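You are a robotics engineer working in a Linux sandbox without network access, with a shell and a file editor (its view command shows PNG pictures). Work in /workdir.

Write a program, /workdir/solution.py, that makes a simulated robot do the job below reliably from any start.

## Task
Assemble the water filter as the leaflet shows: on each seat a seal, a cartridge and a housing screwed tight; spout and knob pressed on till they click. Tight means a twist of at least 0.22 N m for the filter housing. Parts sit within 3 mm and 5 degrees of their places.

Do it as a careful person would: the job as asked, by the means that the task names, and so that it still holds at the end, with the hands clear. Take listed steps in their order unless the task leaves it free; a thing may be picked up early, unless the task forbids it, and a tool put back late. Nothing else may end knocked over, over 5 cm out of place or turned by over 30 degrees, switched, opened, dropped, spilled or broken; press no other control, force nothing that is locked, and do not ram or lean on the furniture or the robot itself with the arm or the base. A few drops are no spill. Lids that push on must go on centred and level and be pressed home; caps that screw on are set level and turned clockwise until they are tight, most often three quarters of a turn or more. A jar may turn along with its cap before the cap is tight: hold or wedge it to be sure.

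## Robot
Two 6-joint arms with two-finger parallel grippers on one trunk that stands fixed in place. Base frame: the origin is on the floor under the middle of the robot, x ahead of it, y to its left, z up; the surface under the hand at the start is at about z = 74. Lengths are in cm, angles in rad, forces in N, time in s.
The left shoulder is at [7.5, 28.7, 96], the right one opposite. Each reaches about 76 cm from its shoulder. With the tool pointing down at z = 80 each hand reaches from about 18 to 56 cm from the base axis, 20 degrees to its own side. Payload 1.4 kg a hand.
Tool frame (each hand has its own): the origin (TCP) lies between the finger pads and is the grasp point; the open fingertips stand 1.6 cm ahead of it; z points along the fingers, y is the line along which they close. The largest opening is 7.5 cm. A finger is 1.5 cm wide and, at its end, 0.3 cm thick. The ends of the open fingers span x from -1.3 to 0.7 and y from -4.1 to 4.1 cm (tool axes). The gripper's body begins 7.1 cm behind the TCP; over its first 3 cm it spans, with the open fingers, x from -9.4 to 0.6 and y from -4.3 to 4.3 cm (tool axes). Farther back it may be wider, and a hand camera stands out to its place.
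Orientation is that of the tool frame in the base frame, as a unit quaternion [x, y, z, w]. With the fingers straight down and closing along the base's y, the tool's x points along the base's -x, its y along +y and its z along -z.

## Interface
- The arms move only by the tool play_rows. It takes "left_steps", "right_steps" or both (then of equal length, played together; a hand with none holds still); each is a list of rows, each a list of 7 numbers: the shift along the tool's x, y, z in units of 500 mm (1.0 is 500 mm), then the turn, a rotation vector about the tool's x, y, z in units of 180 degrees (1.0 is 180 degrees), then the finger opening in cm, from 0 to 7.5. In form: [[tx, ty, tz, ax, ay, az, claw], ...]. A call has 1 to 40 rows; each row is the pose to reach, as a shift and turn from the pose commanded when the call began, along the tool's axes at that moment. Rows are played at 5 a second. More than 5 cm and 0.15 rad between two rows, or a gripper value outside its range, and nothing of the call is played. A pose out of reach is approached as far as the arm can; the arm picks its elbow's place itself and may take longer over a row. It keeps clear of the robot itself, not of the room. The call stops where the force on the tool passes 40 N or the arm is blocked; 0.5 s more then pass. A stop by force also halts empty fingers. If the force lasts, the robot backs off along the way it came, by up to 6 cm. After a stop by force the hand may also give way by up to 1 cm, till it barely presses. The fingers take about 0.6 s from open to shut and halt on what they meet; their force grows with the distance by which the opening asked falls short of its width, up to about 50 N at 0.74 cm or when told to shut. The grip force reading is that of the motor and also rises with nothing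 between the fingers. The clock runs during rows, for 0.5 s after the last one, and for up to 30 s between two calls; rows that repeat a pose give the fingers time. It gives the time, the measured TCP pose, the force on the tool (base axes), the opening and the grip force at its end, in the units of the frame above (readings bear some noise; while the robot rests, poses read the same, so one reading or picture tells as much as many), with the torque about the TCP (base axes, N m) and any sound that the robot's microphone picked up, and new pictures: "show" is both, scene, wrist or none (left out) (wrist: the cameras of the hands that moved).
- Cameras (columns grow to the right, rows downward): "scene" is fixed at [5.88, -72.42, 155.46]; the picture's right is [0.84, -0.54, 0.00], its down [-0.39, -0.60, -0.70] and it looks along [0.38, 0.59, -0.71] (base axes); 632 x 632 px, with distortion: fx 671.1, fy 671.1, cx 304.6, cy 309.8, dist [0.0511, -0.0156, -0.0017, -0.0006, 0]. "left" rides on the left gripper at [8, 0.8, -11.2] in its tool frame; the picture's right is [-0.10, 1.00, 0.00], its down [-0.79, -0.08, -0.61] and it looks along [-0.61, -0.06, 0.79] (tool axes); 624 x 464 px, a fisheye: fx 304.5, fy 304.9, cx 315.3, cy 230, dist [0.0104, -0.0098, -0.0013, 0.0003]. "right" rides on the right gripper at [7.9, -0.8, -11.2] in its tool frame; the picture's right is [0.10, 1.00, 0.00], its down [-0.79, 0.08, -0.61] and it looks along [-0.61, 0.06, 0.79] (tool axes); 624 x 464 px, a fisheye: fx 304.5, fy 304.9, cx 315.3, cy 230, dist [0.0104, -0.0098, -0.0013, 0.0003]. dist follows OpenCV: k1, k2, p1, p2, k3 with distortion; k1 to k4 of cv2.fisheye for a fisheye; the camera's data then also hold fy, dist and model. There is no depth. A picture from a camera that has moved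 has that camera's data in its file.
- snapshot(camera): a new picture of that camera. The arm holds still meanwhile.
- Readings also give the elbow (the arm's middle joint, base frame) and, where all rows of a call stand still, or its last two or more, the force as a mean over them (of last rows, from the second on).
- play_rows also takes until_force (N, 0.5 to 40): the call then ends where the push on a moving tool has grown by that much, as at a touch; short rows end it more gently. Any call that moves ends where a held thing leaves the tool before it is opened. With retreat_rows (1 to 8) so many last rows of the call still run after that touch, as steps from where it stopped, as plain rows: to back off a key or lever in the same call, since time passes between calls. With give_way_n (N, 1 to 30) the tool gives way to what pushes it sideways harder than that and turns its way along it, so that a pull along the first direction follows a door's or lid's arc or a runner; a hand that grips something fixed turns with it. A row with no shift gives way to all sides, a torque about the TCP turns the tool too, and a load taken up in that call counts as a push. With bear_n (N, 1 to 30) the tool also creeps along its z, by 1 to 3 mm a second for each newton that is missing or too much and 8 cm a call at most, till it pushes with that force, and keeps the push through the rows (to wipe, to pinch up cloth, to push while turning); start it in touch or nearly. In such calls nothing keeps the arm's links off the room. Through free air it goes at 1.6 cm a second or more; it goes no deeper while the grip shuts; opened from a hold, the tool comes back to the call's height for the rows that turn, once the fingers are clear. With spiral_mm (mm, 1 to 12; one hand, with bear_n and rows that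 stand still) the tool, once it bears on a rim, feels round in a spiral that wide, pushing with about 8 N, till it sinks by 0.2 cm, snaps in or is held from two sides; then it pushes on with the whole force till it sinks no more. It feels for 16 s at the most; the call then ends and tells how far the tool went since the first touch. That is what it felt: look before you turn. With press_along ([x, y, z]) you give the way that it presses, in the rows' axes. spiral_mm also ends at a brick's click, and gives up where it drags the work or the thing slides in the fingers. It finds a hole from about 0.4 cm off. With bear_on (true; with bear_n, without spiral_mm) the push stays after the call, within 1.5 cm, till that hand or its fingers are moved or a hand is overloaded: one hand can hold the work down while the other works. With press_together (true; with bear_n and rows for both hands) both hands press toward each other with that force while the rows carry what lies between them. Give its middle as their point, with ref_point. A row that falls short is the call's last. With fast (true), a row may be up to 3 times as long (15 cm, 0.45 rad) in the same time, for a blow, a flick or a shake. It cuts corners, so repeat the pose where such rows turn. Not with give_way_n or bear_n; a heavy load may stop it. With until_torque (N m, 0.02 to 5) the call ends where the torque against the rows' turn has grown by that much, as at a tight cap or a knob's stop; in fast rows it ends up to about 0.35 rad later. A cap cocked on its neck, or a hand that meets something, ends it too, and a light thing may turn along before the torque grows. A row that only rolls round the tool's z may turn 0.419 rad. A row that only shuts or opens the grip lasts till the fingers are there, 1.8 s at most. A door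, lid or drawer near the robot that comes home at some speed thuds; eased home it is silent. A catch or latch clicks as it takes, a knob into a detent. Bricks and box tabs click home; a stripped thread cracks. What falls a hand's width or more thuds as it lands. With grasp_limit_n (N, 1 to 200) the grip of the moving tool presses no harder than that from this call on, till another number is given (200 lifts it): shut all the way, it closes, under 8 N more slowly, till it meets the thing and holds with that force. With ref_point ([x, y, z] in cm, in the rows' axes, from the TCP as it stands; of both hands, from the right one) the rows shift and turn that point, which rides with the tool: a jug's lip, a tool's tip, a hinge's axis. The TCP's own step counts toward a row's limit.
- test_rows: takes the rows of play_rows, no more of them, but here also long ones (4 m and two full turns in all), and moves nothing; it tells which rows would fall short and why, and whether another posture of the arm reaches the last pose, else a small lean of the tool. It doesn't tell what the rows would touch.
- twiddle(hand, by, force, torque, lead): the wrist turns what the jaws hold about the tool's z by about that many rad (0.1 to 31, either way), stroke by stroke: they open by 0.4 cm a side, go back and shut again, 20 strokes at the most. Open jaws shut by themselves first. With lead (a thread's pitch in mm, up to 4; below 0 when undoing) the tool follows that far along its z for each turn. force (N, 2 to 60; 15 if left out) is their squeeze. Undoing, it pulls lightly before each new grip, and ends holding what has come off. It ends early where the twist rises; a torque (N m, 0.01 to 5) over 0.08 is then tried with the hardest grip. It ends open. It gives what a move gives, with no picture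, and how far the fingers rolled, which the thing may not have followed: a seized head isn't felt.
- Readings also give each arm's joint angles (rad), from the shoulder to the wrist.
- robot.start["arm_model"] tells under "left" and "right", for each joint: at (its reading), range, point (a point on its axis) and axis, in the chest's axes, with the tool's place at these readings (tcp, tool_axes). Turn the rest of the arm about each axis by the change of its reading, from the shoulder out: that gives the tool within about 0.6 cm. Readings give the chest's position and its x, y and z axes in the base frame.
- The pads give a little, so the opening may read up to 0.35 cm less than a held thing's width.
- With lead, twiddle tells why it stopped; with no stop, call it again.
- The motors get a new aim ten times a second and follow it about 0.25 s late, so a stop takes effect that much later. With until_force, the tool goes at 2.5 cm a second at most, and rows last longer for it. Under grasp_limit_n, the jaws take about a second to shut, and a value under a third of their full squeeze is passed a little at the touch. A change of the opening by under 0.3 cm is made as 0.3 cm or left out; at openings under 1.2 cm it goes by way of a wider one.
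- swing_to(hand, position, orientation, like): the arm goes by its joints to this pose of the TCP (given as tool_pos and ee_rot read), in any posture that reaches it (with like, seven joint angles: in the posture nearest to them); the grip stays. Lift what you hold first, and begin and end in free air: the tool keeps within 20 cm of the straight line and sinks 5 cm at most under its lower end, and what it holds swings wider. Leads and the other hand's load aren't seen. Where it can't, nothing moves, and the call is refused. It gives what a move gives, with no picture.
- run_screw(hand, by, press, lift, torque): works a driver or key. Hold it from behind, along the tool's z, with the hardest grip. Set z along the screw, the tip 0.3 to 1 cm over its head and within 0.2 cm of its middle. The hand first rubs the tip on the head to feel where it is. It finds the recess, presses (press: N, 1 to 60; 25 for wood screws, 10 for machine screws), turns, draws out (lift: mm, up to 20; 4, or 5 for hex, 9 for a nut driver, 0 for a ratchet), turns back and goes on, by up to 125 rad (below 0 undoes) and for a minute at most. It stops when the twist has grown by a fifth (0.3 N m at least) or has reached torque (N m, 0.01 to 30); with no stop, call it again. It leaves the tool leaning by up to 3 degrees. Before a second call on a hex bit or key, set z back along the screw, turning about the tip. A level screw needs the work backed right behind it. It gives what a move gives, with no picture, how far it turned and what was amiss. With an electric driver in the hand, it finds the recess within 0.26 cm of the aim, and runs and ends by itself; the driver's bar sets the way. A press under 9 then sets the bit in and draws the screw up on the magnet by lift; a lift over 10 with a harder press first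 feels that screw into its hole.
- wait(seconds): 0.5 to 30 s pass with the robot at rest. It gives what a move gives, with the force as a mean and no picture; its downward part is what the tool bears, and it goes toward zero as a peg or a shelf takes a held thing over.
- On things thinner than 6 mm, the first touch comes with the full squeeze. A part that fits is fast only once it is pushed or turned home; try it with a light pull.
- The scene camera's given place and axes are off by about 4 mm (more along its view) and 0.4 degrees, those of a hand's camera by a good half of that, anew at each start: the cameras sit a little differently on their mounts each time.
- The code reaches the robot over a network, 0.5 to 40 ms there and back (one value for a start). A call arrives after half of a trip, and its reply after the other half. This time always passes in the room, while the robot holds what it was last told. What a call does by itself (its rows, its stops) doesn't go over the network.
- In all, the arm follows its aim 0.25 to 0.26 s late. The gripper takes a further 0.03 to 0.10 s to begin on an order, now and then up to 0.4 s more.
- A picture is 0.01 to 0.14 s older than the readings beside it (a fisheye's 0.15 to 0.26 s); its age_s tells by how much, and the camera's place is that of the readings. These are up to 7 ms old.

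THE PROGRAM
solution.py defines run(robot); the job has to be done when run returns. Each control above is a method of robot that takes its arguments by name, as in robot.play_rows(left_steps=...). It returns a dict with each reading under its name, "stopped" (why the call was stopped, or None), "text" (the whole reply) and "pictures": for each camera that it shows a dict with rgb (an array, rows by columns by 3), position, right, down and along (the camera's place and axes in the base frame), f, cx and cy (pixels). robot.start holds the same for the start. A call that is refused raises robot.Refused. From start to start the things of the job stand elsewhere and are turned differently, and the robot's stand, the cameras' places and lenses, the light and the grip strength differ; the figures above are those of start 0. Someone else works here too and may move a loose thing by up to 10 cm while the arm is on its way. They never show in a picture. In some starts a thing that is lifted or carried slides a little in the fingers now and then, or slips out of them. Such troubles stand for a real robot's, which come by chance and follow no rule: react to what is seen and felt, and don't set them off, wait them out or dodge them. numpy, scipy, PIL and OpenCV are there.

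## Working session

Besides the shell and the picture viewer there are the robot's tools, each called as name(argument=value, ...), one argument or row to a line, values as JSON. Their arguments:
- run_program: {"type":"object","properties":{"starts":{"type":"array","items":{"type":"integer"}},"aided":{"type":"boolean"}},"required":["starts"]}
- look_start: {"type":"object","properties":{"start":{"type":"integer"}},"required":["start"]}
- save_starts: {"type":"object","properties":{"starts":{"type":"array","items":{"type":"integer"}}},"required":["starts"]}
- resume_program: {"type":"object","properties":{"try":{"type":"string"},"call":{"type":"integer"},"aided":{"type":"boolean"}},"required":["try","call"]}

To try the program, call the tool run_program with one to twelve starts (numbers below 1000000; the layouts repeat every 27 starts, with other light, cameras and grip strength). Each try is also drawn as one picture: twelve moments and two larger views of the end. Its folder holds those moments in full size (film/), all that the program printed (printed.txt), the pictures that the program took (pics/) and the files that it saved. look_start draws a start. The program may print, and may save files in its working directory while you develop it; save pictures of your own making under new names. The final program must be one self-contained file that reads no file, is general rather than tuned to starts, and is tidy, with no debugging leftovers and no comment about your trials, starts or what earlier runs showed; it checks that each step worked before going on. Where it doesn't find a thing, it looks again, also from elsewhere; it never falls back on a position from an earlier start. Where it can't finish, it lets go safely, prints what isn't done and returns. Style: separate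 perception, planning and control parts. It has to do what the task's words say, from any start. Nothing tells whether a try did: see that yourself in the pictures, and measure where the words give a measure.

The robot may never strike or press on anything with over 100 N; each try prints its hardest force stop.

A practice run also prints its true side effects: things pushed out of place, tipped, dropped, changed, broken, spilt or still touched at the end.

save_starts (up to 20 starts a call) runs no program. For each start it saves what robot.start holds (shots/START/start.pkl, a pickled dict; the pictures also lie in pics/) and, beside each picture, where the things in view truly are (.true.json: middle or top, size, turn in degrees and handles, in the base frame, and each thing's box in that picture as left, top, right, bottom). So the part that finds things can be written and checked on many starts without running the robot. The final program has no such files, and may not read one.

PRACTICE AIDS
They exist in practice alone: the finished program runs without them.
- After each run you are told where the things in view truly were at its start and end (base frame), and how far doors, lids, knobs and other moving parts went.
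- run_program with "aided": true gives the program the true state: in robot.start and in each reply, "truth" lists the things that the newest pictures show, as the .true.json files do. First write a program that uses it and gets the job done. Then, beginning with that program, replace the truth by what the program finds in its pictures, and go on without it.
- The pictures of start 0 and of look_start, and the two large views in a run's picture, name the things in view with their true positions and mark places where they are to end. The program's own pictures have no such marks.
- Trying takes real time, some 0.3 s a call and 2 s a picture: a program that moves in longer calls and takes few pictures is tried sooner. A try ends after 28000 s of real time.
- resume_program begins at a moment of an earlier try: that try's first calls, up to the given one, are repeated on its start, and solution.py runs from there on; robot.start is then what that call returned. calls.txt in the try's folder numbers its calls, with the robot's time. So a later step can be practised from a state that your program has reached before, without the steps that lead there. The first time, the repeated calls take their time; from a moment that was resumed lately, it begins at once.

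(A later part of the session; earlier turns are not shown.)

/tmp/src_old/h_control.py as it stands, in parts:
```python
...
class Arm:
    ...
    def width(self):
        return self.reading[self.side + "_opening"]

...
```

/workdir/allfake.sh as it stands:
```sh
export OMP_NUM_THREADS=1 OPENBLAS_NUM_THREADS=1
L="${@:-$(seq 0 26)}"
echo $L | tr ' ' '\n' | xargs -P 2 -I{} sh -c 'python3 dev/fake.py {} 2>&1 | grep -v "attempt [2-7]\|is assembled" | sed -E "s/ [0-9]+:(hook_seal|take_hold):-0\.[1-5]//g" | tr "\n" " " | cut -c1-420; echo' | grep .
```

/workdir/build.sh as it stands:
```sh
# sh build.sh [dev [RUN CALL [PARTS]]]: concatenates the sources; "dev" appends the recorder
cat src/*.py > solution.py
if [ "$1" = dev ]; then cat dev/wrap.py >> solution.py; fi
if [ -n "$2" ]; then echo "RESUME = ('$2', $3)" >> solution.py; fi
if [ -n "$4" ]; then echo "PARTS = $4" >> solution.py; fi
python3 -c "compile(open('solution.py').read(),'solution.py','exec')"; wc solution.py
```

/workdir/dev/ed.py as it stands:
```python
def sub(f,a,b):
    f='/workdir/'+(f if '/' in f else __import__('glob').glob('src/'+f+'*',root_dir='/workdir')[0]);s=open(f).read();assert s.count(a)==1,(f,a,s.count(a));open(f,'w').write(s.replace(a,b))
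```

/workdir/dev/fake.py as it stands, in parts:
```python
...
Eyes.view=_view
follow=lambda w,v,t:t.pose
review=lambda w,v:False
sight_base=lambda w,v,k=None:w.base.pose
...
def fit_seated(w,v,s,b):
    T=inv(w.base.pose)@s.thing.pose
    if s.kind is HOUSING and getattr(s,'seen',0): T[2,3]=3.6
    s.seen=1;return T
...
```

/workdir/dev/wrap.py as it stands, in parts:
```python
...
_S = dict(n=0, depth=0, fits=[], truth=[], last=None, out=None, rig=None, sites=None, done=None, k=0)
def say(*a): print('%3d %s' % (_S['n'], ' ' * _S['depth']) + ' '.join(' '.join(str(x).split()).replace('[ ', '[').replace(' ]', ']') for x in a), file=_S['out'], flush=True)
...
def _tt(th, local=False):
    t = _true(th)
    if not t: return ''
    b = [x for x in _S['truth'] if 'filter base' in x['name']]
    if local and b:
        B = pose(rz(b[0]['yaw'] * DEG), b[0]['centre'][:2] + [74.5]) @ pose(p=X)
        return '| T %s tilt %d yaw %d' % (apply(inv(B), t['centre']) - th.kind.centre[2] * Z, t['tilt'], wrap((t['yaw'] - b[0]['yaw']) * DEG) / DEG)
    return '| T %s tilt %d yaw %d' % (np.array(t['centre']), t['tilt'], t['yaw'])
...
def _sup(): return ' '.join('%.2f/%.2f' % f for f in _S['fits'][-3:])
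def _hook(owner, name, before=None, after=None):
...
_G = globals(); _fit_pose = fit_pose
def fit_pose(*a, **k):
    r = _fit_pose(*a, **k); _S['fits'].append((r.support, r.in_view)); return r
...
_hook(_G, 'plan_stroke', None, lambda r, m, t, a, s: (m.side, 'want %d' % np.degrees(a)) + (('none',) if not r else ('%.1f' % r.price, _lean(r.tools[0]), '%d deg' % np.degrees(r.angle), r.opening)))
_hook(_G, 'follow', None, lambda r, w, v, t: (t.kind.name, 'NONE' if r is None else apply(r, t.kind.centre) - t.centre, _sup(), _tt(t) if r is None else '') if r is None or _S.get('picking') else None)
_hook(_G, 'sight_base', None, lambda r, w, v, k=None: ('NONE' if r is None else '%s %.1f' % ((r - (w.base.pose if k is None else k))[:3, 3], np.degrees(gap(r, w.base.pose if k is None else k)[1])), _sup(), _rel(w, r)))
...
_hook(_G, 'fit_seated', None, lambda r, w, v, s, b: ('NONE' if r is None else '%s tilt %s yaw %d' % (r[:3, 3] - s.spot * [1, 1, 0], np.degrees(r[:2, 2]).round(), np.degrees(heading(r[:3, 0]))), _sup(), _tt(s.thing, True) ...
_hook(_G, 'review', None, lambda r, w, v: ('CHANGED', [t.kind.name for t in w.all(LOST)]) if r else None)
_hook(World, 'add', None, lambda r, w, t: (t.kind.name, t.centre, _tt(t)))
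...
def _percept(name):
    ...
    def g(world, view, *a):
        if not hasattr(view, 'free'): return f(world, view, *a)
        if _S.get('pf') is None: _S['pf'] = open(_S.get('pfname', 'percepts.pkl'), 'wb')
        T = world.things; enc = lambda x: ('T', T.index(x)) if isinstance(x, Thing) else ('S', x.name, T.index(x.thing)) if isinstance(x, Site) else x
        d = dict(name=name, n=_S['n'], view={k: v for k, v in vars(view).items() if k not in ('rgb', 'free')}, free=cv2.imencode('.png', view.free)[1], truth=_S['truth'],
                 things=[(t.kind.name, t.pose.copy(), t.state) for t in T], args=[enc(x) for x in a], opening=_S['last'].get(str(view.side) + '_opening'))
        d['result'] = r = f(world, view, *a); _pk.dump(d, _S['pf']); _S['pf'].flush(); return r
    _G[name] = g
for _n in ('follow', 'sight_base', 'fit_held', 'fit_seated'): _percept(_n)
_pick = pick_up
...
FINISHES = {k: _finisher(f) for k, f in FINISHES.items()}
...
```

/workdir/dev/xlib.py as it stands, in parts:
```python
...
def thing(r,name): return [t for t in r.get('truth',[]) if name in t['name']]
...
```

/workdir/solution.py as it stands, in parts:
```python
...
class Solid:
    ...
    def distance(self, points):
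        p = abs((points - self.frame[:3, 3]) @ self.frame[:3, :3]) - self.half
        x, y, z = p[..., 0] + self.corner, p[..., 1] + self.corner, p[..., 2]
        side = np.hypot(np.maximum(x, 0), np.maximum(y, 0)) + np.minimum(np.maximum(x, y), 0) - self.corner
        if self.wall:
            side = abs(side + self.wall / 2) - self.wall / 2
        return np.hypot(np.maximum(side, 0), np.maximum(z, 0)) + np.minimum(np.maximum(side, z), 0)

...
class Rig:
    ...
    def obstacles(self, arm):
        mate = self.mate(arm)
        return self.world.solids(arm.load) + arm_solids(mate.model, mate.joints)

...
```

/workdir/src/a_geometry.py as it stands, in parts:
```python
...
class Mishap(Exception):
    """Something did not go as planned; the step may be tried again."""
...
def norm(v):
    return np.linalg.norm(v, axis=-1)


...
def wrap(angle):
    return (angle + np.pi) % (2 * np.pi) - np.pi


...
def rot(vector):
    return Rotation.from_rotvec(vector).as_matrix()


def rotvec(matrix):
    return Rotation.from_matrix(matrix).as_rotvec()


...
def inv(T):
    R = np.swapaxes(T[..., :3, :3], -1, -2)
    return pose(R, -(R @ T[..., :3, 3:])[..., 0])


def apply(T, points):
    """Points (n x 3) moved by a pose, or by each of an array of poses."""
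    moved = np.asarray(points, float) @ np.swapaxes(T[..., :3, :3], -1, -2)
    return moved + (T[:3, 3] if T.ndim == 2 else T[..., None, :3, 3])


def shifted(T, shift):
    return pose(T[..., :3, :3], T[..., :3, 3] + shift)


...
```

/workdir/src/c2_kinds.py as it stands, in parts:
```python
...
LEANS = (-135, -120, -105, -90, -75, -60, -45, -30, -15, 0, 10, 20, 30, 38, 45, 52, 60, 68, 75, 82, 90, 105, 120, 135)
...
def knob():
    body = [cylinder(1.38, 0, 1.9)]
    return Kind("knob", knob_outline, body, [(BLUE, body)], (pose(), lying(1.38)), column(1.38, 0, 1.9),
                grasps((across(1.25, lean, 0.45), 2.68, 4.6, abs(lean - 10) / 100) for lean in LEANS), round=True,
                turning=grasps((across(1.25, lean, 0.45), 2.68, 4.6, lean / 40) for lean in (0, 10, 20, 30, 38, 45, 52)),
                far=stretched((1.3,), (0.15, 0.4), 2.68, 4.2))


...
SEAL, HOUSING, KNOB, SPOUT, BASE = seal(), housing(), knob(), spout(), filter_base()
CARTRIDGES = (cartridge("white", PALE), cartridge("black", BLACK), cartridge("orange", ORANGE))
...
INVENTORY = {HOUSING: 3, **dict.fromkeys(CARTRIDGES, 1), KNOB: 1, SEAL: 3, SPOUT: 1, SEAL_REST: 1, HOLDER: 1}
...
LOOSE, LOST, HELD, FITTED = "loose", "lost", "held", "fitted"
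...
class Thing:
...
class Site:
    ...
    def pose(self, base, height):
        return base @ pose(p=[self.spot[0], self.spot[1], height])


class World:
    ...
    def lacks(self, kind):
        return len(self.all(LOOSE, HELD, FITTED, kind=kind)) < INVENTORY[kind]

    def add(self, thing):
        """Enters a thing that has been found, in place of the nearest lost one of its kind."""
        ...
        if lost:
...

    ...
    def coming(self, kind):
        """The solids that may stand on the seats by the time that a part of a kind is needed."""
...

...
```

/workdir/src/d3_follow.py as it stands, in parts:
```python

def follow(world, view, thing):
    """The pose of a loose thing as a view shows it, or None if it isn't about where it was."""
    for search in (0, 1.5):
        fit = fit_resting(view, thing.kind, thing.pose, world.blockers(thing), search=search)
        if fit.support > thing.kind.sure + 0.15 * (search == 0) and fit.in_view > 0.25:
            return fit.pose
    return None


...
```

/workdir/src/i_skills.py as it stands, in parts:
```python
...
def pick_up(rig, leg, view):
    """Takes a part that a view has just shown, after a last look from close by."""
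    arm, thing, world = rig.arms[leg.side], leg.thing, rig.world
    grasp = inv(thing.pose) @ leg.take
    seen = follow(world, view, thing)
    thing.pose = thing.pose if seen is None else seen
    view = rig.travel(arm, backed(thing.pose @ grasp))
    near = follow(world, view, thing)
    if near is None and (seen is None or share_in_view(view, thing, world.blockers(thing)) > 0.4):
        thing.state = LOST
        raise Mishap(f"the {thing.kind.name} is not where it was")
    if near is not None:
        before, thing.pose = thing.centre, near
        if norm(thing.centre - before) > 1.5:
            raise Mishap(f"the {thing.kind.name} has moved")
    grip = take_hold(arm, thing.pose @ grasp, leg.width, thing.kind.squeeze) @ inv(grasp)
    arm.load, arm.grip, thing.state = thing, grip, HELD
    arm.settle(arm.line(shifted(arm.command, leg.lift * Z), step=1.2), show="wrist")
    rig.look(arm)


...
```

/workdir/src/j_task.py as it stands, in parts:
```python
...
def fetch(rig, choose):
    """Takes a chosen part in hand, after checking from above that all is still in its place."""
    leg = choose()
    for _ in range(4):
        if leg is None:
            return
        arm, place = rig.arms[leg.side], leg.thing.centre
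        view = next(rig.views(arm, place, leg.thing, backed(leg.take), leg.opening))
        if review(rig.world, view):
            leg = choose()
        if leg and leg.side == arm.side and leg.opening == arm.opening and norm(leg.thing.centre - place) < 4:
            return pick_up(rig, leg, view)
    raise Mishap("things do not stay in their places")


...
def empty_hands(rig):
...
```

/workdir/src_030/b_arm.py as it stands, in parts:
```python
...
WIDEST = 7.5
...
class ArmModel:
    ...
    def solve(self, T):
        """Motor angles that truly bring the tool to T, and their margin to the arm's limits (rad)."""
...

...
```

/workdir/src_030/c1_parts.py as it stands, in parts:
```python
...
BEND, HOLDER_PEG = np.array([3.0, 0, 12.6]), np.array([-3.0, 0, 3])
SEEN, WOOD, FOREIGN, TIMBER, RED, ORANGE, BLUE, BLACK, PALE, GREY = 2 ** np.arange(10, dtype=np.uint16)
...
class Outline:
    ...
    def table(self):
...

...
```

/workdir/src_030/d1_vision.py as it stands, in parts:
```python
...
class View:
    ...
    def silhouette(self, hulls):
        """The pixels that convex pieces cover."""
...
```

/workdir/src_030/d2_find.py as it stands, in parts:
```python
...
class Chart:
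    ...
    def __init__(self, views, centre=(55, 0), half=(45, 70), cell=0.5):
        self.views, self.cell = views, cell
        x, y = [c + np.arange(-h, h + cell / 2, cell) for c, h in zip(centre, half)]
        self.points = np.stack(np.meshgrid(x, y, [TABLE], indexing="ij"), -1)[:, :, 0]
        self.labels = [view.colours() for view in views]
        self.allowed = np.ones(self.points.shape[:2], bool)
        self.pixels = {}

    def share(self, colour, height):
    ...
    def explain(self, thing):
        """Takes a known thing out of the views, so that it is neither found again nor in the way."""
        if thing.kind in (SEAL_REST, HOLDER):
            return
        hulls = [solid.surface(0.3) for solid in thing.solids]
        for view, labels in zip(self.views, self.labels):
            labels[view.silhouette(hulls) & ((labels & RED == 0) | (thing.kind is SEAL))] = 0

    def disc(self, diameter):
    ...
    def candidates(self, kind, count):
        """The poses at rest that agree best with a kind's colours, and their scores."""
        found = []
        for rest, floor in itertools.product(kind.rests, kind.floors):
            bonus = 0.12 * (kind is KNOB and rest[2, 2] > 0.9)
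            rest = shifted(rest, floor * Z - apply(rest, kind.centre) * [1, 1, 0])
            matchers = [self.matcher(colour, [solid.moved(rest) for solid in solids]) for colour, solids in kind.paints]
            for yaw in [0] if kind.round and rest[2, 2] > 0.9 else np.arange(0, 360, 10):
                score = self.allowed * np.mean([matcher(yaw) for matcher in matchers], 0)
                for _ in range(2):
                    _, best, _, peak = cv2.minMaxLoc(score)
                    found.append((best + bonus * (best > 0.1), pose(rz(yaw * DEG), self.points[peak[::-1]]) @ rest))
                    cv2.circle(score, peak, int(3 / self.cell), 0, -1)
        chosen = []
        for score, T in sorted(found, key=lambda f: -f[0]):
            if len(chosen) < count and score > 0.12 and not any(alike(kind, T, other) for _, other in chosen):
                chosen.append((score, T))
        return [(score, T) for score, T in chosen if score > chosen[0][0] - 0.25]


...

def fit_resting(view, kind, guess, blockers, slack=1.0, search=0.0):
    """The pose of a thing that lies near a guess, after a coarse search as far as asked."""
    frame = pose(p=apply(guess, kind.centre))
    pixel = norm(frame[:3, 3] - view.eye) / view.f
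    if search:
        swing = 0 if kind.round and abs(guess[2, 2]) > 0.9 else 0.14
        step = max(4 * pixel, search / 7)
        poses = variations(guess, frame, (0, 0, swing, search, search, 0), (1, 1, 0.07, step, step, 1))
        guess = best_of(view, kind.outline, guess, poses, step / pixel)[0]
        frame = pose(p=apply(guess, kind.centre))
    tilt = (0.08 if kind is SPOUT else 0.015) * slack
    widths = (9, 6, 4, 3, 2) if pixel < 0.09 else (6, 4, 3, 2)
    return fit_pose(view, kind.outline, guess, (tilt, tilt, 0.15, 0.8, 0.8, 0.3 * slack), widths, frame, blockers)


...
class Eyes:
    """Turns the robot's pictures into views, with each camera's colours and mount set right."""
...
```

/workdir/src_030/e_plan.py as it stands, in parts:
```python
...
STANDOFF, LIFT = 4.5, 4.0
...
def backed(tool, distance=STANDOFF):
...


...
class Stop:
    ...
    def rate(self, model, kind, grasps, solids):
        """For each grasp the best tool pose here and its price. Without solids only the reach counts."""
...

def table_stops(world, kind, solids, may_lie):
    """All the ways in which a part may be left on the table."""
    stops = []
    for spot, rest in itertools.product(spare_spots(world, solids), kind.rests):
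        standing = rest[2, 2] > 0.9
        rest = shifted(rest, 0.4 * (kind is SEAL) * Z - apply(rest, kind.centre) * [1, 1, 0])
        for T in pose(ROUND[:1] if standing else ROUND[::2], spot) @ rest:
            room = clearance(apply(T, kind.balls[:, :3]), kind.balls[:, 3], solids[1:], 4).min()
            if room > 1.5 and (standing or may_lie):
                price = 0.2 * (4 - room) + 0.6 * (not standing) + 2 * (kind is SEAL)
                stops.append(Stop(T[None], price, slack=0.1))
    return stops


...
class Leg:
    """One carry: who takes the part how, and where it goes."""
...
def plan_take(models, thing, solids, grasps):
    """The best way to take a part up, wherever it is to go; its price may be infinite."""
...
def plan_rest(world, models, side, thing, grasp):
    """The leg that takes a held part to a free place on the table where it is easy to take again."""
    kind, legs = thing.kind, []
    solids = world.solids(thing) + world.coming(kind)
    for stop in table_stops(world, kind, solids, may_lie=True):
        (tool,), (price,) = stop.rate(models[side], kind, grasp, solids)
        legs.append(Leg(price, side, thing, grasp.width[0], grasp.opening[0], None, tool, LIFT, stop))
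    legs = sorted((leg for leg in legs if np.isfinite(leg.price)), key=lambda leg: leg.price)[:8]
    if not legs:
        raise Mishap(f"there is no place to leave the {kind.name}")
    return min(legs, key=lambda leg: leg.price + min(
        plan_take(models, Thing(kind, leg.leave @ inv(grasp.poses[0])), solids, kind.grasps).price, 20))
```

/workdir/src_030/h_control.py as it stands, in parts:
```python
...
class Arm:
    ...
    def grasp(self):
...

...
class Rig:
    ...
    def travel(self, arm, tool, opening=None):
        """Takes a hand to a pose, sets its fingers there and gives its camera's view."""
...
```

```bash
cd /workdir && grep -n "slack" src/d*.py; cat > /tmp/e4.py <<'E'
exec(open('/workdir/dev/ed.py').read())
# finds
sub('d2','''        self.allowed = np.ones(self.points.shape[:2], bool)
''','''        self.allowed = np.ones(self.points.shape[:2], bool)
        self.in_reach = norm(abs(self.points[..., :2]) - [7.5, 28.7]) < 78
''')
sub('d2','score = self.allowed * np.mean','score = self.allowed * self.in_reach * np.mean')
sub('d2','bonus = 0.12 * (kind is KNOB and rest[2, 2] > 0.9)','bonus = 0.12 * (kind in (KNOB, *CARTRIDGES) and rest[2, 2] > 0.9 and not floor)')
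sub('d2','''        for view, labels in zip(self.views, self.labels):
            labels[view.silhouette(hulls) & ((labels & RED == 0) | (thing.kind is SEAL))] = 0
''','''        kept = {SEAL: 0, BASE: RED | BLUE}.get(thing.kind, RED)       # a seal or the knob may lie on it
        for view, labels in zip(self.views, self.labels):
            labels[view.silhouette(hulls) & (labels & kept == 0)] = 0
''')
sub('c2','''abs(lean - 10) / 100) for lean in LEANS), round=True,
''','''abs(lean - 10) / 100) for lean in LEANS),
                round=True, floors=(0, 3.6),
''')
# spread of resting fits
sub('d2','def fit_resting(view, kind, guess, blockers, slack=1.0, search=0.0):','def fit_resting(view, kind, guess, blockers, search=0.0, spread=None):')
sub('d2','''    tilt = (0.08 if kind is SPOUT else 0.015) * slack
    widths = (9, 6, 4, 3, 2) if pixel < 0.09 else (6, 4, 3, 2)
    return fit_pose(view, kind.outline, guess, (tilt, tilt, 0.15, 0.8, 0.8, 0.3 * slack), widths, frame, blockers)
''','''    tilt = 0.08 if kind is SPOUT else 0.015
    widths = (9, 6, 4, 3, 2) if pixel < 0.09 else (6, 4, 3, 2)
    return fit_pose(view, kind.outline, guess, spread or (tilt, tilt, 0.15, 0.8, 0.8, 0.3), widths, frame, blockers)
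''')
sub('d3','''def follow(world, view, thing):
    """The pose of a loose thing as a view shows it, or None if it isn't about where it was."""
    for search in (0, 1.5):
        fit = fit_resting(view, thing.kind, thing.pose, world.blockers(thing), search=search)
        if fit.support > thing.kind.sure + 0.15 * (search == 0) and fit.in_view > 0.25:
            return fit.pose
    return None
''','''def follow(world, view, thing, spread=None):
    """The pose of a loose thing as a view shows it, or None if it isn't about where it was."""
    for search in (0, 1.5):
        fit = fit_resting(view, thing.kind, thing.pose, world.blockers(thing), search, spread)
        if fit.support > thing.kind.sure + 0.15 * (search == 0) and fit.in_view > 0.25:
            return fit.pose
    return None


def triangulate(world, views, thing):
    """The pose of a thing that may lie askew. One view tells little of depth, so several are weighed."""
    T, blockers = thing.pose, world.blockers(thing)
    for search in (1.5, 0):
        frame = pose(p=apply(T, thing.kind.centre))
        weights, pulls = np.diag(1 / np.array([0.2] * 3 + [2.0] * 3) ** 2), np.zeros(6)
        for view in views:
            fit = fit_resting(view, thing.kind, T, blockers, search)
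            if fit.support > thing.kind.sure and fit.in_view > 0.4:
                step = inv(frame) @ fit.pose @ inv(T) @ frame
                weight = np.linalg.inv(60 * np.linalg.inv(fit.information) + np.diag([0.006] * 3 + [0.12] * 3) ** 2)
                weights, pulls = weights + weight, pulls + weight @ np.r_[rotvec(step[:3, :3]), step[:3, 3]]
        x = np.linalg.solve(weights, pulls)
        T = frame @ pose(rot(x[:3]), x[3:]) @ inv(frame) @ T
    return T
''')
sub('i_','''    seen = follow(world, view, thing)
    thing.pose = thing.pose if seen is None else seen
    view = rig.travel(arm, backed(thing.pose @ grasp))
    near = follow(world, view, thing)
''','''    spread = TRIANGULATED if thing.kind is SPOUT else None
    seen = follow(world, view, thing, spread)
    thing.pose = thing.pose if seen is None else seen
    view = rig.travel(arm, backed(thing.pose @ grasp))
    near = follow(world, view, thing, spread)
''')
sub('i_','''TIGHT = ''','''TRIANGULATED = (0.001, 0.001, 0.004, 0.05, 0.05, 0.01)      # the doubt that is left in such a pose
TIGHT = ''')
sub('j_','''        view = next(rig.views(arm, place, leg.thing, backed(leg.take), leg.opening))
        if review(rig.world, view):
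            leg = choose()
''','''        views = rig.views(arm, place, leg.thing, backed(leg.take), leg.opening)
        view = next(views)
        changed = review(rig.world, view)
        if leg.thing.kind is SPOUT and leg.thing.state == LOOSE:
            views = [view, *views]
            leg.thing.pose, view, changed = triangulate(rig.world, views, leg.thing), views[-1], True
        if changed:
            leg = choose()
''')
# leaving parts on the table
sub('e_','''def table_stops(world, kind, solids, may_lie):
    """All the ways in which a part may be left on the table."""''','''def table_stops(world, kind, solids, may_lie, raised=0.0):
    """All the ways in which a part may be left on the table; the fingers may need it raised a little."""''')
sub('e_','shifted(rest, 0.4 * (kind is SEAL) * Z - apply','shifted(rest, (raised + 0.45 * (kind in (SEAL, SPOUT))) * Z - apply')
sub('e_','''    kind, legs = thing.kind, []
    solids = world.solids(thing) + world.coming(kind)
    for stop in table_stops(world, kind, solids, may_lie=True):
        (tool,), (price,) = stop.rate(models[side], kind, grasp, solids)
        legs.append(Leg(price, side, thing, grasp.width[0], grasp.opening[0], None, tool, LIFT, stop))
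    legs = sorted((leg for leg in legs if np.isfinite(leg.price)), key=lambda leg: leg.price)[:8]
    if not legs:
        raise Mishap(f"there is no place to leave the {kind.name}")
    return min(legs, key=lambda leg: leg.price + min(
        plan_take(models, Thing(kind, leg.leave @ inv(grasp.poses[0])), solids, kind.grasps).price, 20))
''','''    kind, solids = thing.kind, world.solids(thing) + world.coming(thing.kind)
    for raised in (0, 0.5, 1.1, 2):
        legs = []
        for stop in table_stops(world, kind, solids, True, raised):
            (tool,), (price,) = stop.rate(models[side], kind, grasp, solids)
            if np.isfinite(price):
                legs.append(Leg(price, side, thing, grasp.width[0], grasp.opening[0], None, tool, LIFT, stop))
        if legs:
            return min(sorted(legs, key=lambda leg: leg.price)[:8], key=lambda leg: leg.price + min(
                plan_take(models, Thing(kind, leg.leave @ inv(grasp.poses[0])), solids, kind.grasps).price, 20))
    raise Mishap(f"there is no place to leave the {kind.name}")
''')
sub('dev/wrap.py',"lambda r, w, v, t: (t.kind.name, 'NONE' if r is None","lambda r, w, v, t, s=None: (t.kind.name, 'NONE' if r is None")
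sub('dev/wrap.py',"_hook(_G, 'review',","_hook(_G, 'triangulate', None, lambda r, w, v, t: (apply(r, t.kind.centre), 'tilt %.1f roll %.1f' % (np.degrees(np.arccos(r[2, 2])), np.degrees(np.arcsin(r[2, 0]))), 'was', t.centre, _sup(), _tt(t)))\n_hook(_G, 'review',")
sub('dev/wrap.py',"        if not hasattr(view, 'free'): return f(world, view, *a)\n","        if isinstance(view, list):\n            for v in view: _G['follow'](world, v, *a)\n            return f(world, view, *a)\n        if not hasattr(view, 'free'): return f(world, view, *a)\n")
sub('dev/wrap.py',"d = dict(name=name, n=_S['n'],","d = dict(name=name, n=getattr(view, 'n', _S['n']),")
sub('dev/wrap.py',"for _n in ('follow', 'sight_base', 'fit_held', 'fit_seated'): _percept(_n)","for _n in ('follow', 'sight_base', 'fit_held', 'fit_seated', 'triangulate'): _percept(_n)\n_ev = Eyes.view\ndef _evn(s, *a):\n    v = _ev(s, *a); v.n = _S['n']; return v\nEyes.view = _evn")
sub('dev/fake.py',"follow=lambda w,v,t:t.pose","follow=lambda w,v,t,s=None:t.pose\ntriangulate=lambda w,v,t:t.pose")
E
python3 /tmp/e4.py
cat > dev/x20.py <<'E'

# experiment: only knob and spout, with extra views of the seated spout
def assemble(rig, sites, done):
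    _S.update(sites=sites, done=done)
    say('base', rig.world.base.pose[:3, 3], 'lacks', [k.name for k in INVENTORY if rig.world.lacks(k)])
    for site in sites[9:]:
        if fit(rig, site): done.add(site)
        empty_hands(rig)
_ph = FINISHES[SPOUT]
def _extra(rig, arm, site):
    say('extra views')
    for view in rig.views(arm, apply(site.thing.pose, BEND), site.thing, None, WIDEST, distance=9):
        base = sight_base(rig.world, view)
        if base is not None: fit_seated(rig.world, view, site, base)
def _ph2(rig, arm, site):
    _extra(rig, arm, site); _ph(rig, arm, site); _extra(rig, rig.busy, site)
FINISHES[SPOUT] = _ph2
ATTEMPTS = 3
E
sh build.sh dev; sh allfake.sh 2 8 26 10
```

```text
src/d2_find.py:93:def fit_resting(view, kind, guess, blockers, slack=1.0, search=0.0):
src/d2_find.py:103:    tilt = (0.08 if kind is SPOUT else 0.015) * slack
src/d2_find.py:105:    return fit_pose(view, kind.outline, guess, (tilt, tilt, 0.15, 0.8, 0.8, 0.3 * slack), widths, frame, blockers)
  2708  16860 130893 solution.py
layout 2 t1019 calls 331 pics 112 cpu 13 20:travel:-1.8 36:let_go:-0.1 51:let_go:-0.1 64:let_go:-0.1 
layout 8 t1098 calls 393 pics 113 cpu 13 
layout 10 t996 calls 342 pics 107 cpu 8 38:let_go:-0.1 299:set_down:-0.7 300:let_go:-0.3 
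layout 26 t1022 calls 332 pics 115 cpu 20 23:let_go:-0.1 36:let_go:-0.1 49:let_go:-0.1 215:set_down:-0.1 
```

```bash
cd /workdir && awk '$1>=10 && $1<=24' /tmp/fake/2.txt | cut -c1-170; sh build.sh dev && cat dev/x20.py >> solution.py
```

```text
 12 base [43.6 -3.8 74.5] -90.0 [0, 0] lacks []
 12 bring_forward
 12  plan_rescue spout right 0.0 [62.01 -9.98 75.5] lean31 o2.4 
 16  triangulate [62.01 -9.98 75.5] tilt 94.0 roll 0.0 was [62.01 -9.98 75.5]   
 16  plan_rescue spout right 0.0 [62.01 -9.98 75.5] lean31 o2.4 
 16  pick_up t50
 16   follow spout [0. 0. 0.]   
 17   follow spout [0. 0. 0.]   
 19   shut w0.78 of 0.78 
 20   fit_held KEPT  w0.78 
 20  plan_rest right 0.6 [62.01 -9.98 79.5]  o2.4 -> [28.97 24.63 76.75] lean31 
 21  fit_held KEPT  w0.78 
 21  set_down t68
 22   fit_held KEPT  w0.78 
 23   let_go lag [0. 0. 0.]
  2708  16860 130893 solution.py
```

```bash
cd /workdir && cat > /tmp/dbg.py <<'E'
import sys
s=open('/workdir/dev/fake.py').read()
s=s.replace("                tw=0\n","""                    if c.min()<-1:
                        i=c.argmin();S=_S['rig'].obstacles(arm);D_=np.array([x.distance(pts[i])-rad for x in S]);a_,b_=np.unravel_index(D_.argmin(),D_.shape);print('row',i,'of',len(c),'solid',a_,'of',len(S),S[a_].frame[:3,3],S[a_].half,'ball',b_,'of',len(rad),pts[i][b_],rad[b_],c.round(1))
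                tw=0\n""")
sys.argv=['x','2'];exec(s)
E
cp solution.py /tmp/sol.bak; sh build.sh >/dev/null; python3 /tmp/dbg.py; cp /tmp/sol.bak solution.py
```

```text
row 0 of 29 solid 5 of 42 [75.54 -3.8  87.9 ] [ 6. 22. 16.] ball 99 of 118 [ 68.45 -11.15  79.7 ] 0.55 [-1.8  0.7  3.   2.8  2.7  3.   3.   3.   3.   3.   3.   3.   3.   3.   3.   3.   3.   3.   3.   3.   3.   3.   3.   3.   3.   3.   3.   3.   3. ]
The water filter is assembled.
layout 2 t1019 calls 331 pics 112 cpu 12 20:travel:-1.8 28:take_hold:-0.2 34:hook_seal:-0.4 36:let_go:-0.1 49:hook_seal:-0.3 51:let_go:-0.1 56:take_hold:-0.1 62:hook_seal:-0.3 64:let_go:-0.1 265:take_hold:-0.1
```

run_program(
  starts=[58,59,62,64,66,69,71,76,77,78],
  aided=true,
)

```text
start 58: the program ran to its end; ended at 316 s after 94 calls; force stops 0; side effects: none; picture: runs/033_start58/film.png
truly, at the start (base frame, cm): water filter base middle [50.8, -5.2, 77.3], turned -93.0 degrees; sealing ring middle [31.5, 5.8, 75.8], turned -87.0 degrees; white sediment cartridge middle [63.1, 35.0, 77.8], turned -136.0 degrees; sealing ring middle [32.0, -2.7, 75.8], turned -87.0 degrees; black carbon cartridge middle [41.2, 19.6, 77.8], turned -34.0 degrees; sealing ring middle [32.5, -11.2, 75.8], turned -87.0 degrees; orange mineral cartridge middle [54.8, 35.0, 77.8], turned 94.0 degrees; filter housing middle [48.9, -36.5, 76.8], turned 37.0 degrees; filter housing middle [65.1, -26.6, 76.8], turned 163.0 degrees; filter housing middle [53.5, -49.5, 76.8], turned -75.0 degrees; swivel spout middle [61.7, -39.0, 75.8], turned -119.0 degrees; tap knob middle [32.8, 17.3, 74.9], turned -153.0 degrees; seal rest middle [32.0, -2.7, 74.8], turned -87.0 degrees; spout holder middle [58.7, -35.4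, 75.5], turned -73.0 degrees
truly, at the end (base frame, cm): water filter base middle [50.7, -5.1, 77.3], turned -93.0 degrees; sealing ring middle [31.5, 5.8, 75.8], turned -87.0 degrees; white sediment cartridge middle [63.1, 35.0, 77.8], turned -136.0 degrees; sealing ring middle [32.0, -2.7, 75.8], turned -87.0 degrees; black carbon cartridge middle [41.2, 19.6, 77.8], turned -34.0 degrees; sealing ring middle [32.5, -11.2, 75.8], turned -87.0 degrees; orange mineral cartridge middle [54.8, 35.0, 77.8], turned 94.0 degrees; filter housing middle [47.9, -35.1, 76.8], turned 127.0 degrees; filter housing middle [65.1, -26.6, 76.8], turned 163.0 degrees; filter housing middle [53.5, -49.5, 76.8], turned -75.0 degrees; swivel spout middle [52.1, -22.2, 86.2], turned -90.0 degrees; tap knob middle [46.9, -19.4, 79.2], turned 106.0 degrees; spout holder middle [58.7, -35.4, 75.5], turned -73.0 degrees
Not done: seal on seat 1, seal on seat 2, seal on seat 3, white cartridge, black cartridge, orange cartridge, housing on seat 1, housing on seat 2, housing on seat 3

start 59: the program ran to its end; ended at 329 s after 98 calls; force stops 0; side effects: none; picture: runs/033_start59/film.png
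truly, at the start (base frame, cm): water filter base middle [58.0, 1.0, 77.3], turned -90.0 degrees; sealing ring middle [47.0, 6.4, 75.8], turned -89.0 degrees; white sediment cartridge middle [69.4, 21.6, 77.8], turned 72.0 degrees; sealing ring middle [47.1, -2.1, 75.8], turned -89.0 degrees; black carbon cartridge middle [49.7, 24.4, 77.8], turned 63.0 degrees; sealing ring middle [47.3, -10.6, 75.8], turned -89.0 degrees; orange mineral cartridge middle [42.4, 24.0, 77.8], turned 6.0 degrees; filter housing middle [39.6, -28.2, 76.8], turned 153.0 degrees; filter housing middle [54.8, -26.4, 76.8], turned -50.0 degrees; filter housing middle [71.1, -9.4, 76.8], turned -14.0 degrees; swivel spout middle [50.5, -43.4, 75.0], turned -112.0 degrees; tap knob middle [48.4, 37.8, 74.9], turned 26.0 degrees; seal rest middle [47.1, -2.1, 74.8], turned -89.0 degrees
truly, at the end (base frame, cm): water filter base middle [58.0, 1.0, 77.3], turned -90.0 degrees; sealing ring middle [47.0, 6.4, 75.8], turned -89.0 degrees; white sediment cartridge middle [69.4, 21.6, 77.8], turned 72.0 degrees; sealing ring middle [47.1, -2.1, 75.8], turned -89.0 degrees; black carbon cartridge middle [49.7, 24.4, 77.8], turned 63.0 degrees; sealing ring middle [47.3, -10.6, 75.8], turned -89.0 degrees; orange mineral cartridge middle [42.4, 24.0, 77.8], turned 6.0 degrees; filter housing middle [39.6, -28.2, 76.8], turned 153.0 degrees; filter housing middle [54.8, -26.4, 76.8], turned -50.0 degrees; filter housing middle [71.1, -9.4, 76.8], turned -14.0 degrees; swivel spout middle [60.3, -16.0, 86.2], turned -88.0 degrees; tap knob middle [55.0, -13.5, 79.2], turned 34.0 degrees
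Not done: seal on seat 1, seal on seat 2, seal on seat 3, white cartridge, black cartridge, orange cartridge, housing on seat 1, housing on seat 2, housing on seat 3

start 62: the program ran to its end; ended at 250 s after 78 calls; force stops 0; side effects: none; picture: runs/033_start62/film.png
truly, at the start (base frame, cm): water filter base middle [60.9, -1.4, 77.3], turned 86.0 degrees; sealing ring middle [44.6, 5.0, 75.8], turned -98.0 degrees; white sediment cartridge middle [63.8, 32.4, 77.8], turned -100.0 degrees; sealing ring middle [43.4, -3.4, 75.8], turned -98.0 degrees; black carbon cartridge middle [68.8, 24.2, 77.8], turned 56.0 degrees; sealing ring middle [42.0, -11.5, 75.8], turned -98.0 degrees; orange mineral cartridge middle [48.5, 28.1, 77.8], turned 30.0 degrees; filter housing middle [77.2, -15.7, 76.8], turned 170.0 degrees; filter housing middle [44.2, -49.1, 76.8], turned 135.0 degrees; filter housing middle [48.0, -39.4, 76.8], turned 156.0 degrees; swivel spout middle [43.6, -21.9, 75.9], turned 167.0 degrees; tap knob middle [55.7, 25.3, 74.9], turned -71.0 degrees; seal rest middle [43.4, -3.4, 74.8], turned -98.0 degrees; spout holder middle [66.5, -34.0, 75.5], turned -90.0 degrees
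truly, at the end (base frame, cm): water filter base middle [60.9, -1.4, 77.3], turned 86.0 degrees; sealing ring middle [44.6, 5.0, 75.8], turned -98.0 degrees; white sediment cartridge middle [63.8, 32.4, 77.8], turned -100.0 degrees; sealing ring middle [43.4, -3.4, 75.8], turned -98.0 degrees; black carbon cartridge middle [68.8, 24.2, 77.8], turned 56.0 degrees; sealing ring middle [42.0, -11.5, 75.8], turned -98.0 degrees; orange mineral cartridge middle [48.5, 28.1, 77.8], turned 30.0 degrees; filter housing middle [77.2, -15.7, 76.8], turned 170.0 degrees; filter housing middle [44.2, -49.1, 76.8], turned 135.0 degrees; filter housing middle [48.0, -39.4, 76.8], turned 156.0 degrees; swivel spout middle [59.4, 15.7, 86.2], turned 96.0 degrees; tap knob middle [64.9, 12.8, 79.2], turned -179.0 degrees
Not done: seal on seat 1, seal on seat 2, seal on seat 3, white cartridge, black cartridge, orange cartridge, housing on seat 1, housing on seat 2, housing on seat 3

start 64: the program ran to its end; ended at 197 s after 57 calls; force stops 0; side effects: none; picture: runs/033_start64/film.png
truly, at the start (base frame, cm): water filter base middle [53.0, 3.8, 77.3], turned -82.0 degrees; sealing ring middle [38.2, 13.9, 75.8], turned -85.0 degrees; white sediment cartridge middle [66.6, 11.0, 77.8], turned -32.0 degrees; sealing ring middle [38.9, 5.4, 75.8], turned -85.0 degrees; black carbon cartridge middle [66.0, 28.3, 77.8], turned 111.0 degrees; sealing ring middle [39.6, -3.0, 75.8], turned -85.0 degrees; orange mineral cartridge middle [34.9, 23.7, 77.8], turned -1.0 degrees; filter housing middle [49.7, -24.4, 76.8], turned 89.0 degrees; filter housing middle [35.6, -30.9, 76.8], turned -3.0 degrees; filter housing middle [57.8, -30.3, 76.8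], turned -88.0 degrees; swivel spout middle [72.9, -21.2, 75.2], turned -22.0 degrees; tap knob middle [50.6, 33.7, 74.9], turned -164.0 degrees; seal rest middle [38.9, 5.4, 74.8], turned -85.0 degrees; spout holder middle [67.2, -20.2, 75.5], turned -91.0 degrees
truly, at the end (base frame, cm): water filter base middle [53.0, 3.8, 77.3], turned -82.0 degrees; sealing ring middle [38.2, 13.9, 75.8], turned -85.0 degrees; white sediment cartridge middle [66.6, 11.0, 77.8], turned -32.0 degrees; sealing ring middle [38.9, 5.4, 75.8], turned -85.0 degrees; black carbon cartridge middle [66.0, 28.3, 77.8], turned 111.0 degrees; sealing ring middle [39.6, -3.0, 75.8], turned -85.0 degrees; orange mineral cartridge middle [34.9, 23.7, 77.8], turned -1.0 degrees; filter housing middle [49.7, -24.4, 76.8], turned 89.0 degrees; filter housing middle [35.6, -30.9, 76.8], turned -3.0 degrees; filter housing middle [57.8, -30.3, 76.8], turned -88.0 degrees; swivel spout middle [72.8, -20.9, 75.2], turned -23.0 degrees; tap knob middle [52.1, -11.0, 79.2], turned 112.0 degrees
spout, attempt 1: the spout has moved
spout, attempt 2: the right hand missed its grip
spout, attempt 3: the right hand missed its grip
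Not done: seal on seat 1, seal on seat 2, seal on seat 3, white cartridge, black cartridge, orange cartridge, housing on seat 1, housing on seat 2, housing on seat 3, spout

start 66: the program ran to its end; ended at 238 s after 74 calls; force stops 1, the hardest at 40 N; side effects: none; picture: runs/033_start66/film.png
truly, at the start (base frame, cm): water filter base middle [42.8, 8.0, 77.3], turned -90.0 degrees; sealing ring middle [29.5, 25.1, 75.8], turned -91.0 degrees; white sediment cartridge middle [53.0, 15.5, 77.8], turned -176.0 degrees; sealing ring middle [29.3, 16.6, 75.8], turned -91.0 degrees; black carbon cartridge middle [31.5, 47.2, 77.8], turned 117.0 degrees; sealing ring middle [29.1, 8.1, 75.8], turned -91.0 degrees; orange mineral cartridge middle [61.9, 19.4, 77.8], turned 66.0 degrees; filter housing middle [41.3, -36.2, 76.8], turned -61.0 degrees; filter housing middle [29.4, -16.6, 76.8], turned -99.0 degrees; filter housing middle [57.0, 3.6, 76.8], turned 46.0 degrees; swivel spout middle [53.3, -19.4, 75.7], turned -47.0 degrees; tap knob middle [60.5, 31.8, 74.9], turned 118.0 degrees; seal rest middle [29.3, 16.6, 74.8], turned -91.0 degrees; spout holder middle [56.7, -11.0, 75.5], turned -89.0 degrees
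truly, at the end (base frame, cm): water filter base middle [42.8, 8.0, 77.3], turned -90.0 degrees; sealing ring middle [29.5, 25.1, 75.8], turned -91.0 degrees; white sediment cartridge middle [53.0, 15.5, 77.8], turned -176.0 degrees; sealing ring middle [29.3, 16.6, 75.8], turned -91.0 degrees; black carbon cartridge middle [31.5, 47.2, 77.8], turned 117.0 degrees; sealing ring middle [29.1, 8.1, 75.8], turned -91.0 degrees; orange mineral cartridge middle [61.9, 19.4, 77.8], turned 66.0 degrees; filter housing middle [41.3, -36.2, 76.8], turned -61.0 degrees; filter housing middle [29.4, -16.6, 76.8], turned -99.0 degrees; filter housing middle [57.0, 3.6, 76.8], turned 46.0 degrees; swivel spout middle [57.4, -29.7, 75.0], turned 1.0 degrees; tap knob middle [39.8, -6.5, 79.2], turned 33.0 degrees; seal rest middle [29.3, 16.6, 74.8], turned -91.0 degrees
spout, attempt 1: the right arm stopped: stopped in row 2 (right hand): the force on the tool passed its limit at 40 N (the readings are from after the stop); the commanded pose is now the measured one
spout, attempt 2: the right hand missed its grip
spout, attempt 3: the right hand missed its grip
Not done: seal on seat 1, seal on seat 2, seal on seat 3, white cartridge, black cartridge, orange cartridge, housing on seat 1, housing on seat 2, housing on seat 3, spout

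start 69: the program ran to its end; ended at 302 s after 94 calls; force stops 0; side effects: none; picture: runs/033_start69/film.png
truly, at the start (base frame, cm): water filter base middle [42.3, 7.3, 77.3], turned -93.0 degrees; sealing ring middle [28.7, 16.7, 75.8], turned -97.0 degrees; white sediment cartridge middle [55.2, 7.9, 77.8], turned 35.0 degrees; sealing ring middle [27.6, 8.3, 75.8], turned -97.0 degrees; black carbon cartridge middle [40.3, 31.5, 77.8], turned 95.0 degrees; sealing ring middle [26.5, -0.2, 75.8], turned -97.0 degrees; orange mineral cartridge middle [52.7, 37.0, 77.8], turned -14.0 degrees; filter housing middle [57.3, -5.6, 76.8], turned -121.0 degrees; filter housing middle [49.5, -28.4, 76.8], turned -172.0 degrees; filter housing middle [34.1, -29.4, 76.8], turned -25.0 degrees; swivel spout middle [57.6, -28.1, 75.7], turned 111.0 degrees; tap knob middle [49.5, 49.7, 74.9], turned 61.0 degrees; seal rest middle [27.6, 8.3, 74.8], turned -97.0 degrees; spout holder middle [63.4, -23.7, 75.5], turned -114.0 degrees
truly, at the end (base frame, cm): water filter base middle [42.3, 7.3, 77.3], turned -93.0 degrees; sealing ring middle [28.7, 16.7, 75.8], turned -97.0 degrees; white sediment cartridge middle [55.2, 7.9, 77.8], turned 35.0 degrees; sealing ring middle [27.6, 8.3, 75.8], turned -97.0 degrees; black carbon cartridge middle [40.3, 31.5, 77.8], turned 95.0 degrees; sealing ring middle [26.5, -0.2, 75.8], turned -97.0 degrees; orange mineral cartridge middle [52.7, 37.0, 77.8], turned -14.0 degrees; filter housing middle [57.3, -5.6, 76.8], turned -121.0 degrees; filter housing middle [49.5, -28.4, 76.8], turned -172.0 degrees; filter housing middle [34.1, -29.4, 76.8], turned -25.0 degrees; swivel spout middle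 [43.8, -9.8, 86.2], turned -88.0 degrees; tap knob middle [38.6, -7.0, 79.2], turned -38.0 degrees; seal rest middle [27.6, 8.3, 74.8], turned -97.0 degrees
Not done: seal on seat 1, seal on seat 2, seal on seat 3, white cartridge, black cartridge, orange cartridge, housing on seat 1, housing on seat 2, housing on seat 3

start 71: the program ran to its end; ended at 358 s after 125 calls; force stops 0; side effects: none; picture: runs/033_start71/film.png
truly, at the start (base frame, cm): water filter base middle [53.2, 7.5, 77.3], turned -99.0 degrees; sealing ring middle [31.3, 3.8, 75.8], turned -65.0 degrees; white sediment cartridge middle [29.3, 30.7, 77.8], turned 38.0 degrees; sealing ring middle [34.9, -3.9, 75.8], turned -65.0 degrees; black carbon cartridge middle [44.5, 49.5, 77.8], turned -155.0 degrees; sealing ring middle [38.4, -11.6, 75.8], turned -65.0 degrees; orange mineral cartridge middle [49.1, 33.8, 77.8], turned -131.0 degrees; filter housing middle [40.7, -33.2, 76.8], turned 60.0 degrees; filter housing middle [27.9, -23.9, 76.8], turned 173.0 degrees; filter housing middle [29.2, -40.3, 76.8], turned -80.0 degrees; swivel spout middle [52.3, -34.8, 75.6], turned -36.0 degrees; tap knob middle [31.7, 13.6, 74.9], turned -32.0 degrees; seal rest middle [34.9, -3.9, 74.8], turned -65.0 degrees; spout holder middle [52.5, -28.7, 75.5], turned -73.0 degrees
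truly, at the end (base frame, cm): water filter base middle [53.2, 7.5, 77.3], turned -99.0 degrees; sealing ring middle [31.3, 3.8, 75.8], turned -65.0 degrees; white sediment cartridge middle [29.3, 30.7, 77.8], turned 38.0 degrees; sealing ring middle [34.9, -3.9, 75.8], turned -65.0 degrees; black carbon cartridge middle [44.5, 49.5, 77.8], turned -155.0 degrees; sealing ring middle [38.4, -11.6, 75.8], turned -65.0 degrees; orange mineral cartridge middle [49.1, 33.8, 77.8], turned -131.0 degrees; filter housing middle [40.7, -33.2, 76.8], turned 60.0 degrees; filter housing middle [27.9, -23.9, 76.8], turned 173.0 degrees; filter housing middle [29.2, -40.3, 76.8], turned -80.0 degrees; swivel spout middle [52.7, -9.6, 86.2], turned -98.0 degrees; tap knob middle [47.9, -6.3, 79.2], turned -111.0 degrees; spout holder middle [52.5, -28.7, 75.5], turned -73.0 degrees
Not done: seal on seat 1, seal on seat 2, seal on seat 3, white cartridge, black cartridge, orange cartridge, housing on seat 1, housing on seat 2, housing on seat 3

start 76: the program ran to its end; ended at 333 s after 96 calls; force stops 0; side effects: none; picture: runs/033_start76/film.png
truly, at the start (base frame, cm): water filter base middle [55.0, 8.4, 77.3], turned -100.0 degrees; sealing ring middle [31.0, 4.1, 75.8], turned -85.0 degrees; white sediment cartridge middle [41.3, 7.8, 77.8], turned -9.0 degrees; sealing ring middle [31.8, -4.4, 75.8], turned -85.0 degrees; black carbon cartridge middle [45.0, 47.6, 77.8], turned 161.0 degrees; sealing ring middle [32.5, -12.9, 75.8], turned -85.0 degrees; orange mineral cartridge middle [54.9, 37.8, 77.8], turned -139.0 degrees; filter housing middle [44.4, -17.3, 76.8], turned 148.0 degrees; filter housing middle [31.5, -26.1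, 76.8], turned 23.0 degrees; filter housing middle [45.1, -35.9, 76.8], turned 155.0 degrees; swivel spout middle [65.4, -23.2, 75.7], turned 127.0 degrees; tap knob middle [36.9, 17.4, 74.9], turned -137.0 degrees; seal rest middle [31.8, -4.4, 74.8], turned -85.0 degrees; spout holder middle [58.2, -31.7, 75.5], turned -95.0 degrees
truly, at the end (base frame, cm): water filter base middle [55.0, 8.4, 77.3], turned -100.0 degrees; sealing ring middle [31.0, 4.1, 75.8], turned -85.0 degrees; white sediment cartridge middle [41.3, 7.8, 77.8], turned -9.0 degrees; sealing ring middle [31.8, -4.4, 75.8], turned -85.0 degrees; black carbon cartridge middle [45.0, 47.6, 77.8], turned 161.0 degrees; sealing ring middle [32.5, -12.9, 75.8], turned -85.0 degrees; orange mineral cartridge middle [54.9, 37.8, 77.8], turned -139.0 degrees; filter housing middle [44.4, -17.3, 76.8], turned 148.0 degrees; filter housing middle [31.5, -26.1, 76.8], turned 23.0 degrees; filter housing middle [45.1, -35.9, 76.8], turned 155.0 degrees; swivel spout middle [54.1, -8.7, 86.2], turned -99.0 degrees; tap knob middle [49.4, -5.3, 79.2], turned 119.0 degrees; spout holder middle [58.2, -31.7, 75.5], turned -95.0 degrees
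Not done: seal on seat 1, seal on seat 2, seal on seat 3, white cartridge, black cartridge, orange cartridge, housing on seat 1, housing on seat 2, housing on seat 3

start 77: the program ran to its end; ended at 482 s after 162 calls; force stops 0; side effects: none; picture: runs/033_start77/film.png
truly, at the start (base frame, cm): water filter base middle [58.5, -4.3, 77.3], turned 89.0 degrees; sealing ring middle [44.3, 0.7, 75.8], turned -99.0 degrees; white sediment cartridge middle [44.9, 19.4, 77.8], turned 105.0 degrees; sealing ring middle [43.0, -7.7, 75.8], turned -99.0 degrees; black carbon cartridge middle [51.8, 30.5, 77.8], turned -32.0 degrees; sealing ring middle [41.7, -16.1, 75.8], turned -99.0 degrees; orange mineral cartridge middle [67.7, 20.1, 77.8], turned -75.0 degrees; filter housing middle [66.5, -34.0, 76.8], turned -7.0 degrees; filter housing middle [42.4, -33.0, 76.8], turned 66.0 degrees; filter housing middle [29.7, -17.9, 76.8], turned -11.0 degrees; swivel spout middle [46.3, -48.3, 75.0], turned 43.0 degrees; tap knob middle [48.1, 12.8, 74.9], turned 68.0 degrees; seal rest middle [43.0, -7.7, 74.8], turned -99.0 degrees; spout holder middle [55.7, -34.0, 75.5], turned -82.0 degrees
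truly, at the end (base frame, cm): water filter base middle [58.5, -4.3, 77.3], turned 89.0 degrees; sealing ring middle [44.3, 0.7, 75.8], turned -99.0 degrees; white sediment cartridge middle [44.9, 19.4, 77.8], turned 105.0 degrees; sealing ring middle [43.0, -7.7, 75.8], turned -99.0 degrees; black carbon cartridge middle [51.8, 30.5, 77.8], turned -32.0 degrees; sealing ring middle [41.7, -16.1, 75.8], turned -99.0 degrees; orange mineral cartridge middle [67.7, 20.1, 77.8], turned -75.0 degrees; filter housing middle [66.5, -34.0, 76.8], turned -7.0 degrees; filter housing middle [42.4, -33.0, 76.8], turned 66.0 degrees; filter housing middle [29.7, -17.9, 76.8], turned -11.0 degrees; swivel spout middle [56.6, 12.8, 86.2], turned 89.0 degrees; tap knob middle [61.8, 10.2, 79.2], turned 15.0 degrees; spout holder middle [55.7, -34.0, 75.5], turned -82.0 degrees
spout, attempt 1: the spout does not go on
Not done: seal on seat 1, seal on seat 2, seal on seat 3, white cartridge, black cartridge, orange cartridge, housing on seat 1, housing on seat 2, housing on seat 3

start 78: the program ran to its end; ended at 185 s after 60 calls; force stops 0; side effects: none; picture: runs/033_start78/film.png
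truly, at the start (base frame, cm): water filter base middle [50.9, 2.8, 77.3], turned -101.0 degrees; sealing ring middle [36.1, 13.3, 75.8], turned -88.0 degrees; white sediment cartridge middle [36.5, 30.9, 77.8], turned -156.0 degrees; sealing ring middle [36.4, 4.8, 75.8], turned -88.0 degrees; black carbon cartridge middle [52.7, 48.9, 77.8], turned -144.0 degrees; sealing ring middle [36.6, -3.7, 75.8], turned -88.0 degrees; orange mineral cartridge middle [61.0, 27.2, 77.8], turned -11.0 degrees; filter housing middle [36.1, -28.2, 76.8], turned 100.0 degrees; filter housing middle [30.7, -14.0, 76.8], turned 12.0 degrees; filter housing middle [51.6, -44.2, 76.8], turned -113.0 degrees; swivel spout middle [50.5, -31.9, 76.2], turned 32.0 degrees; tap knob middle [28.0, 5.1, 74.9], turned 94.0 degrees; seal rest middle [36.4, 4.8, 74.8], turned -88.0 degrees; spout holder middle [59.1, -33.9, 75.5], turned -94.0 degrees
truly, at the end (base frame, cm): water filter base middle [50.9, 2.8, 77.3], turned -101.0 degrees; sealing ring middle [36.1, 13.3, 75.8], turned -88.0 degrees; white sediment cartridge middle [36.5, 30.9, 77.8], turned -156.0 degrees; sealing ring middle [36.4, 4.8, 75.8], turned -88.0 degrees; black carbon cartridge middle [52.7, 48.9, 77.8], turned -144.0 degrees; sealing ring middle [36.6, -3.7, 75.8], turned -88.0 degrees; orange mineral cartridge middle [61.0, 27.2, 77.8], turned -11.0 degrees; filter housing middle [36.1, -28.2, 76.8], turned 100.0 degrees; filter housing middle [30.7, -14.0, 76.8], turned 12.0 degrees; filter housing middle [51.1, -45.0, 76.7], turned 152.0 degrees; swivel spout middle [50.3, -31.8, 75.9], turned 30.0 degrees; tap knob middle [45.1, -10.9, 79.2], turned -2.0 degrees; spout holder middle [59.2, -33.9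, 75.5], turned -94.0 degrees
spout, attempt 1: the right hand missed its grip
spout, attempt 2: something is in the way of the right hand
spout, attempt 3: the right hand missed its grip
Not done: seal on seat 1, seal on seat 2, seal on seat 3, white cartridge, black cartridge, orange cartridge, housing on seat 1, housing on seat 2, housing on seat 3, spout
```

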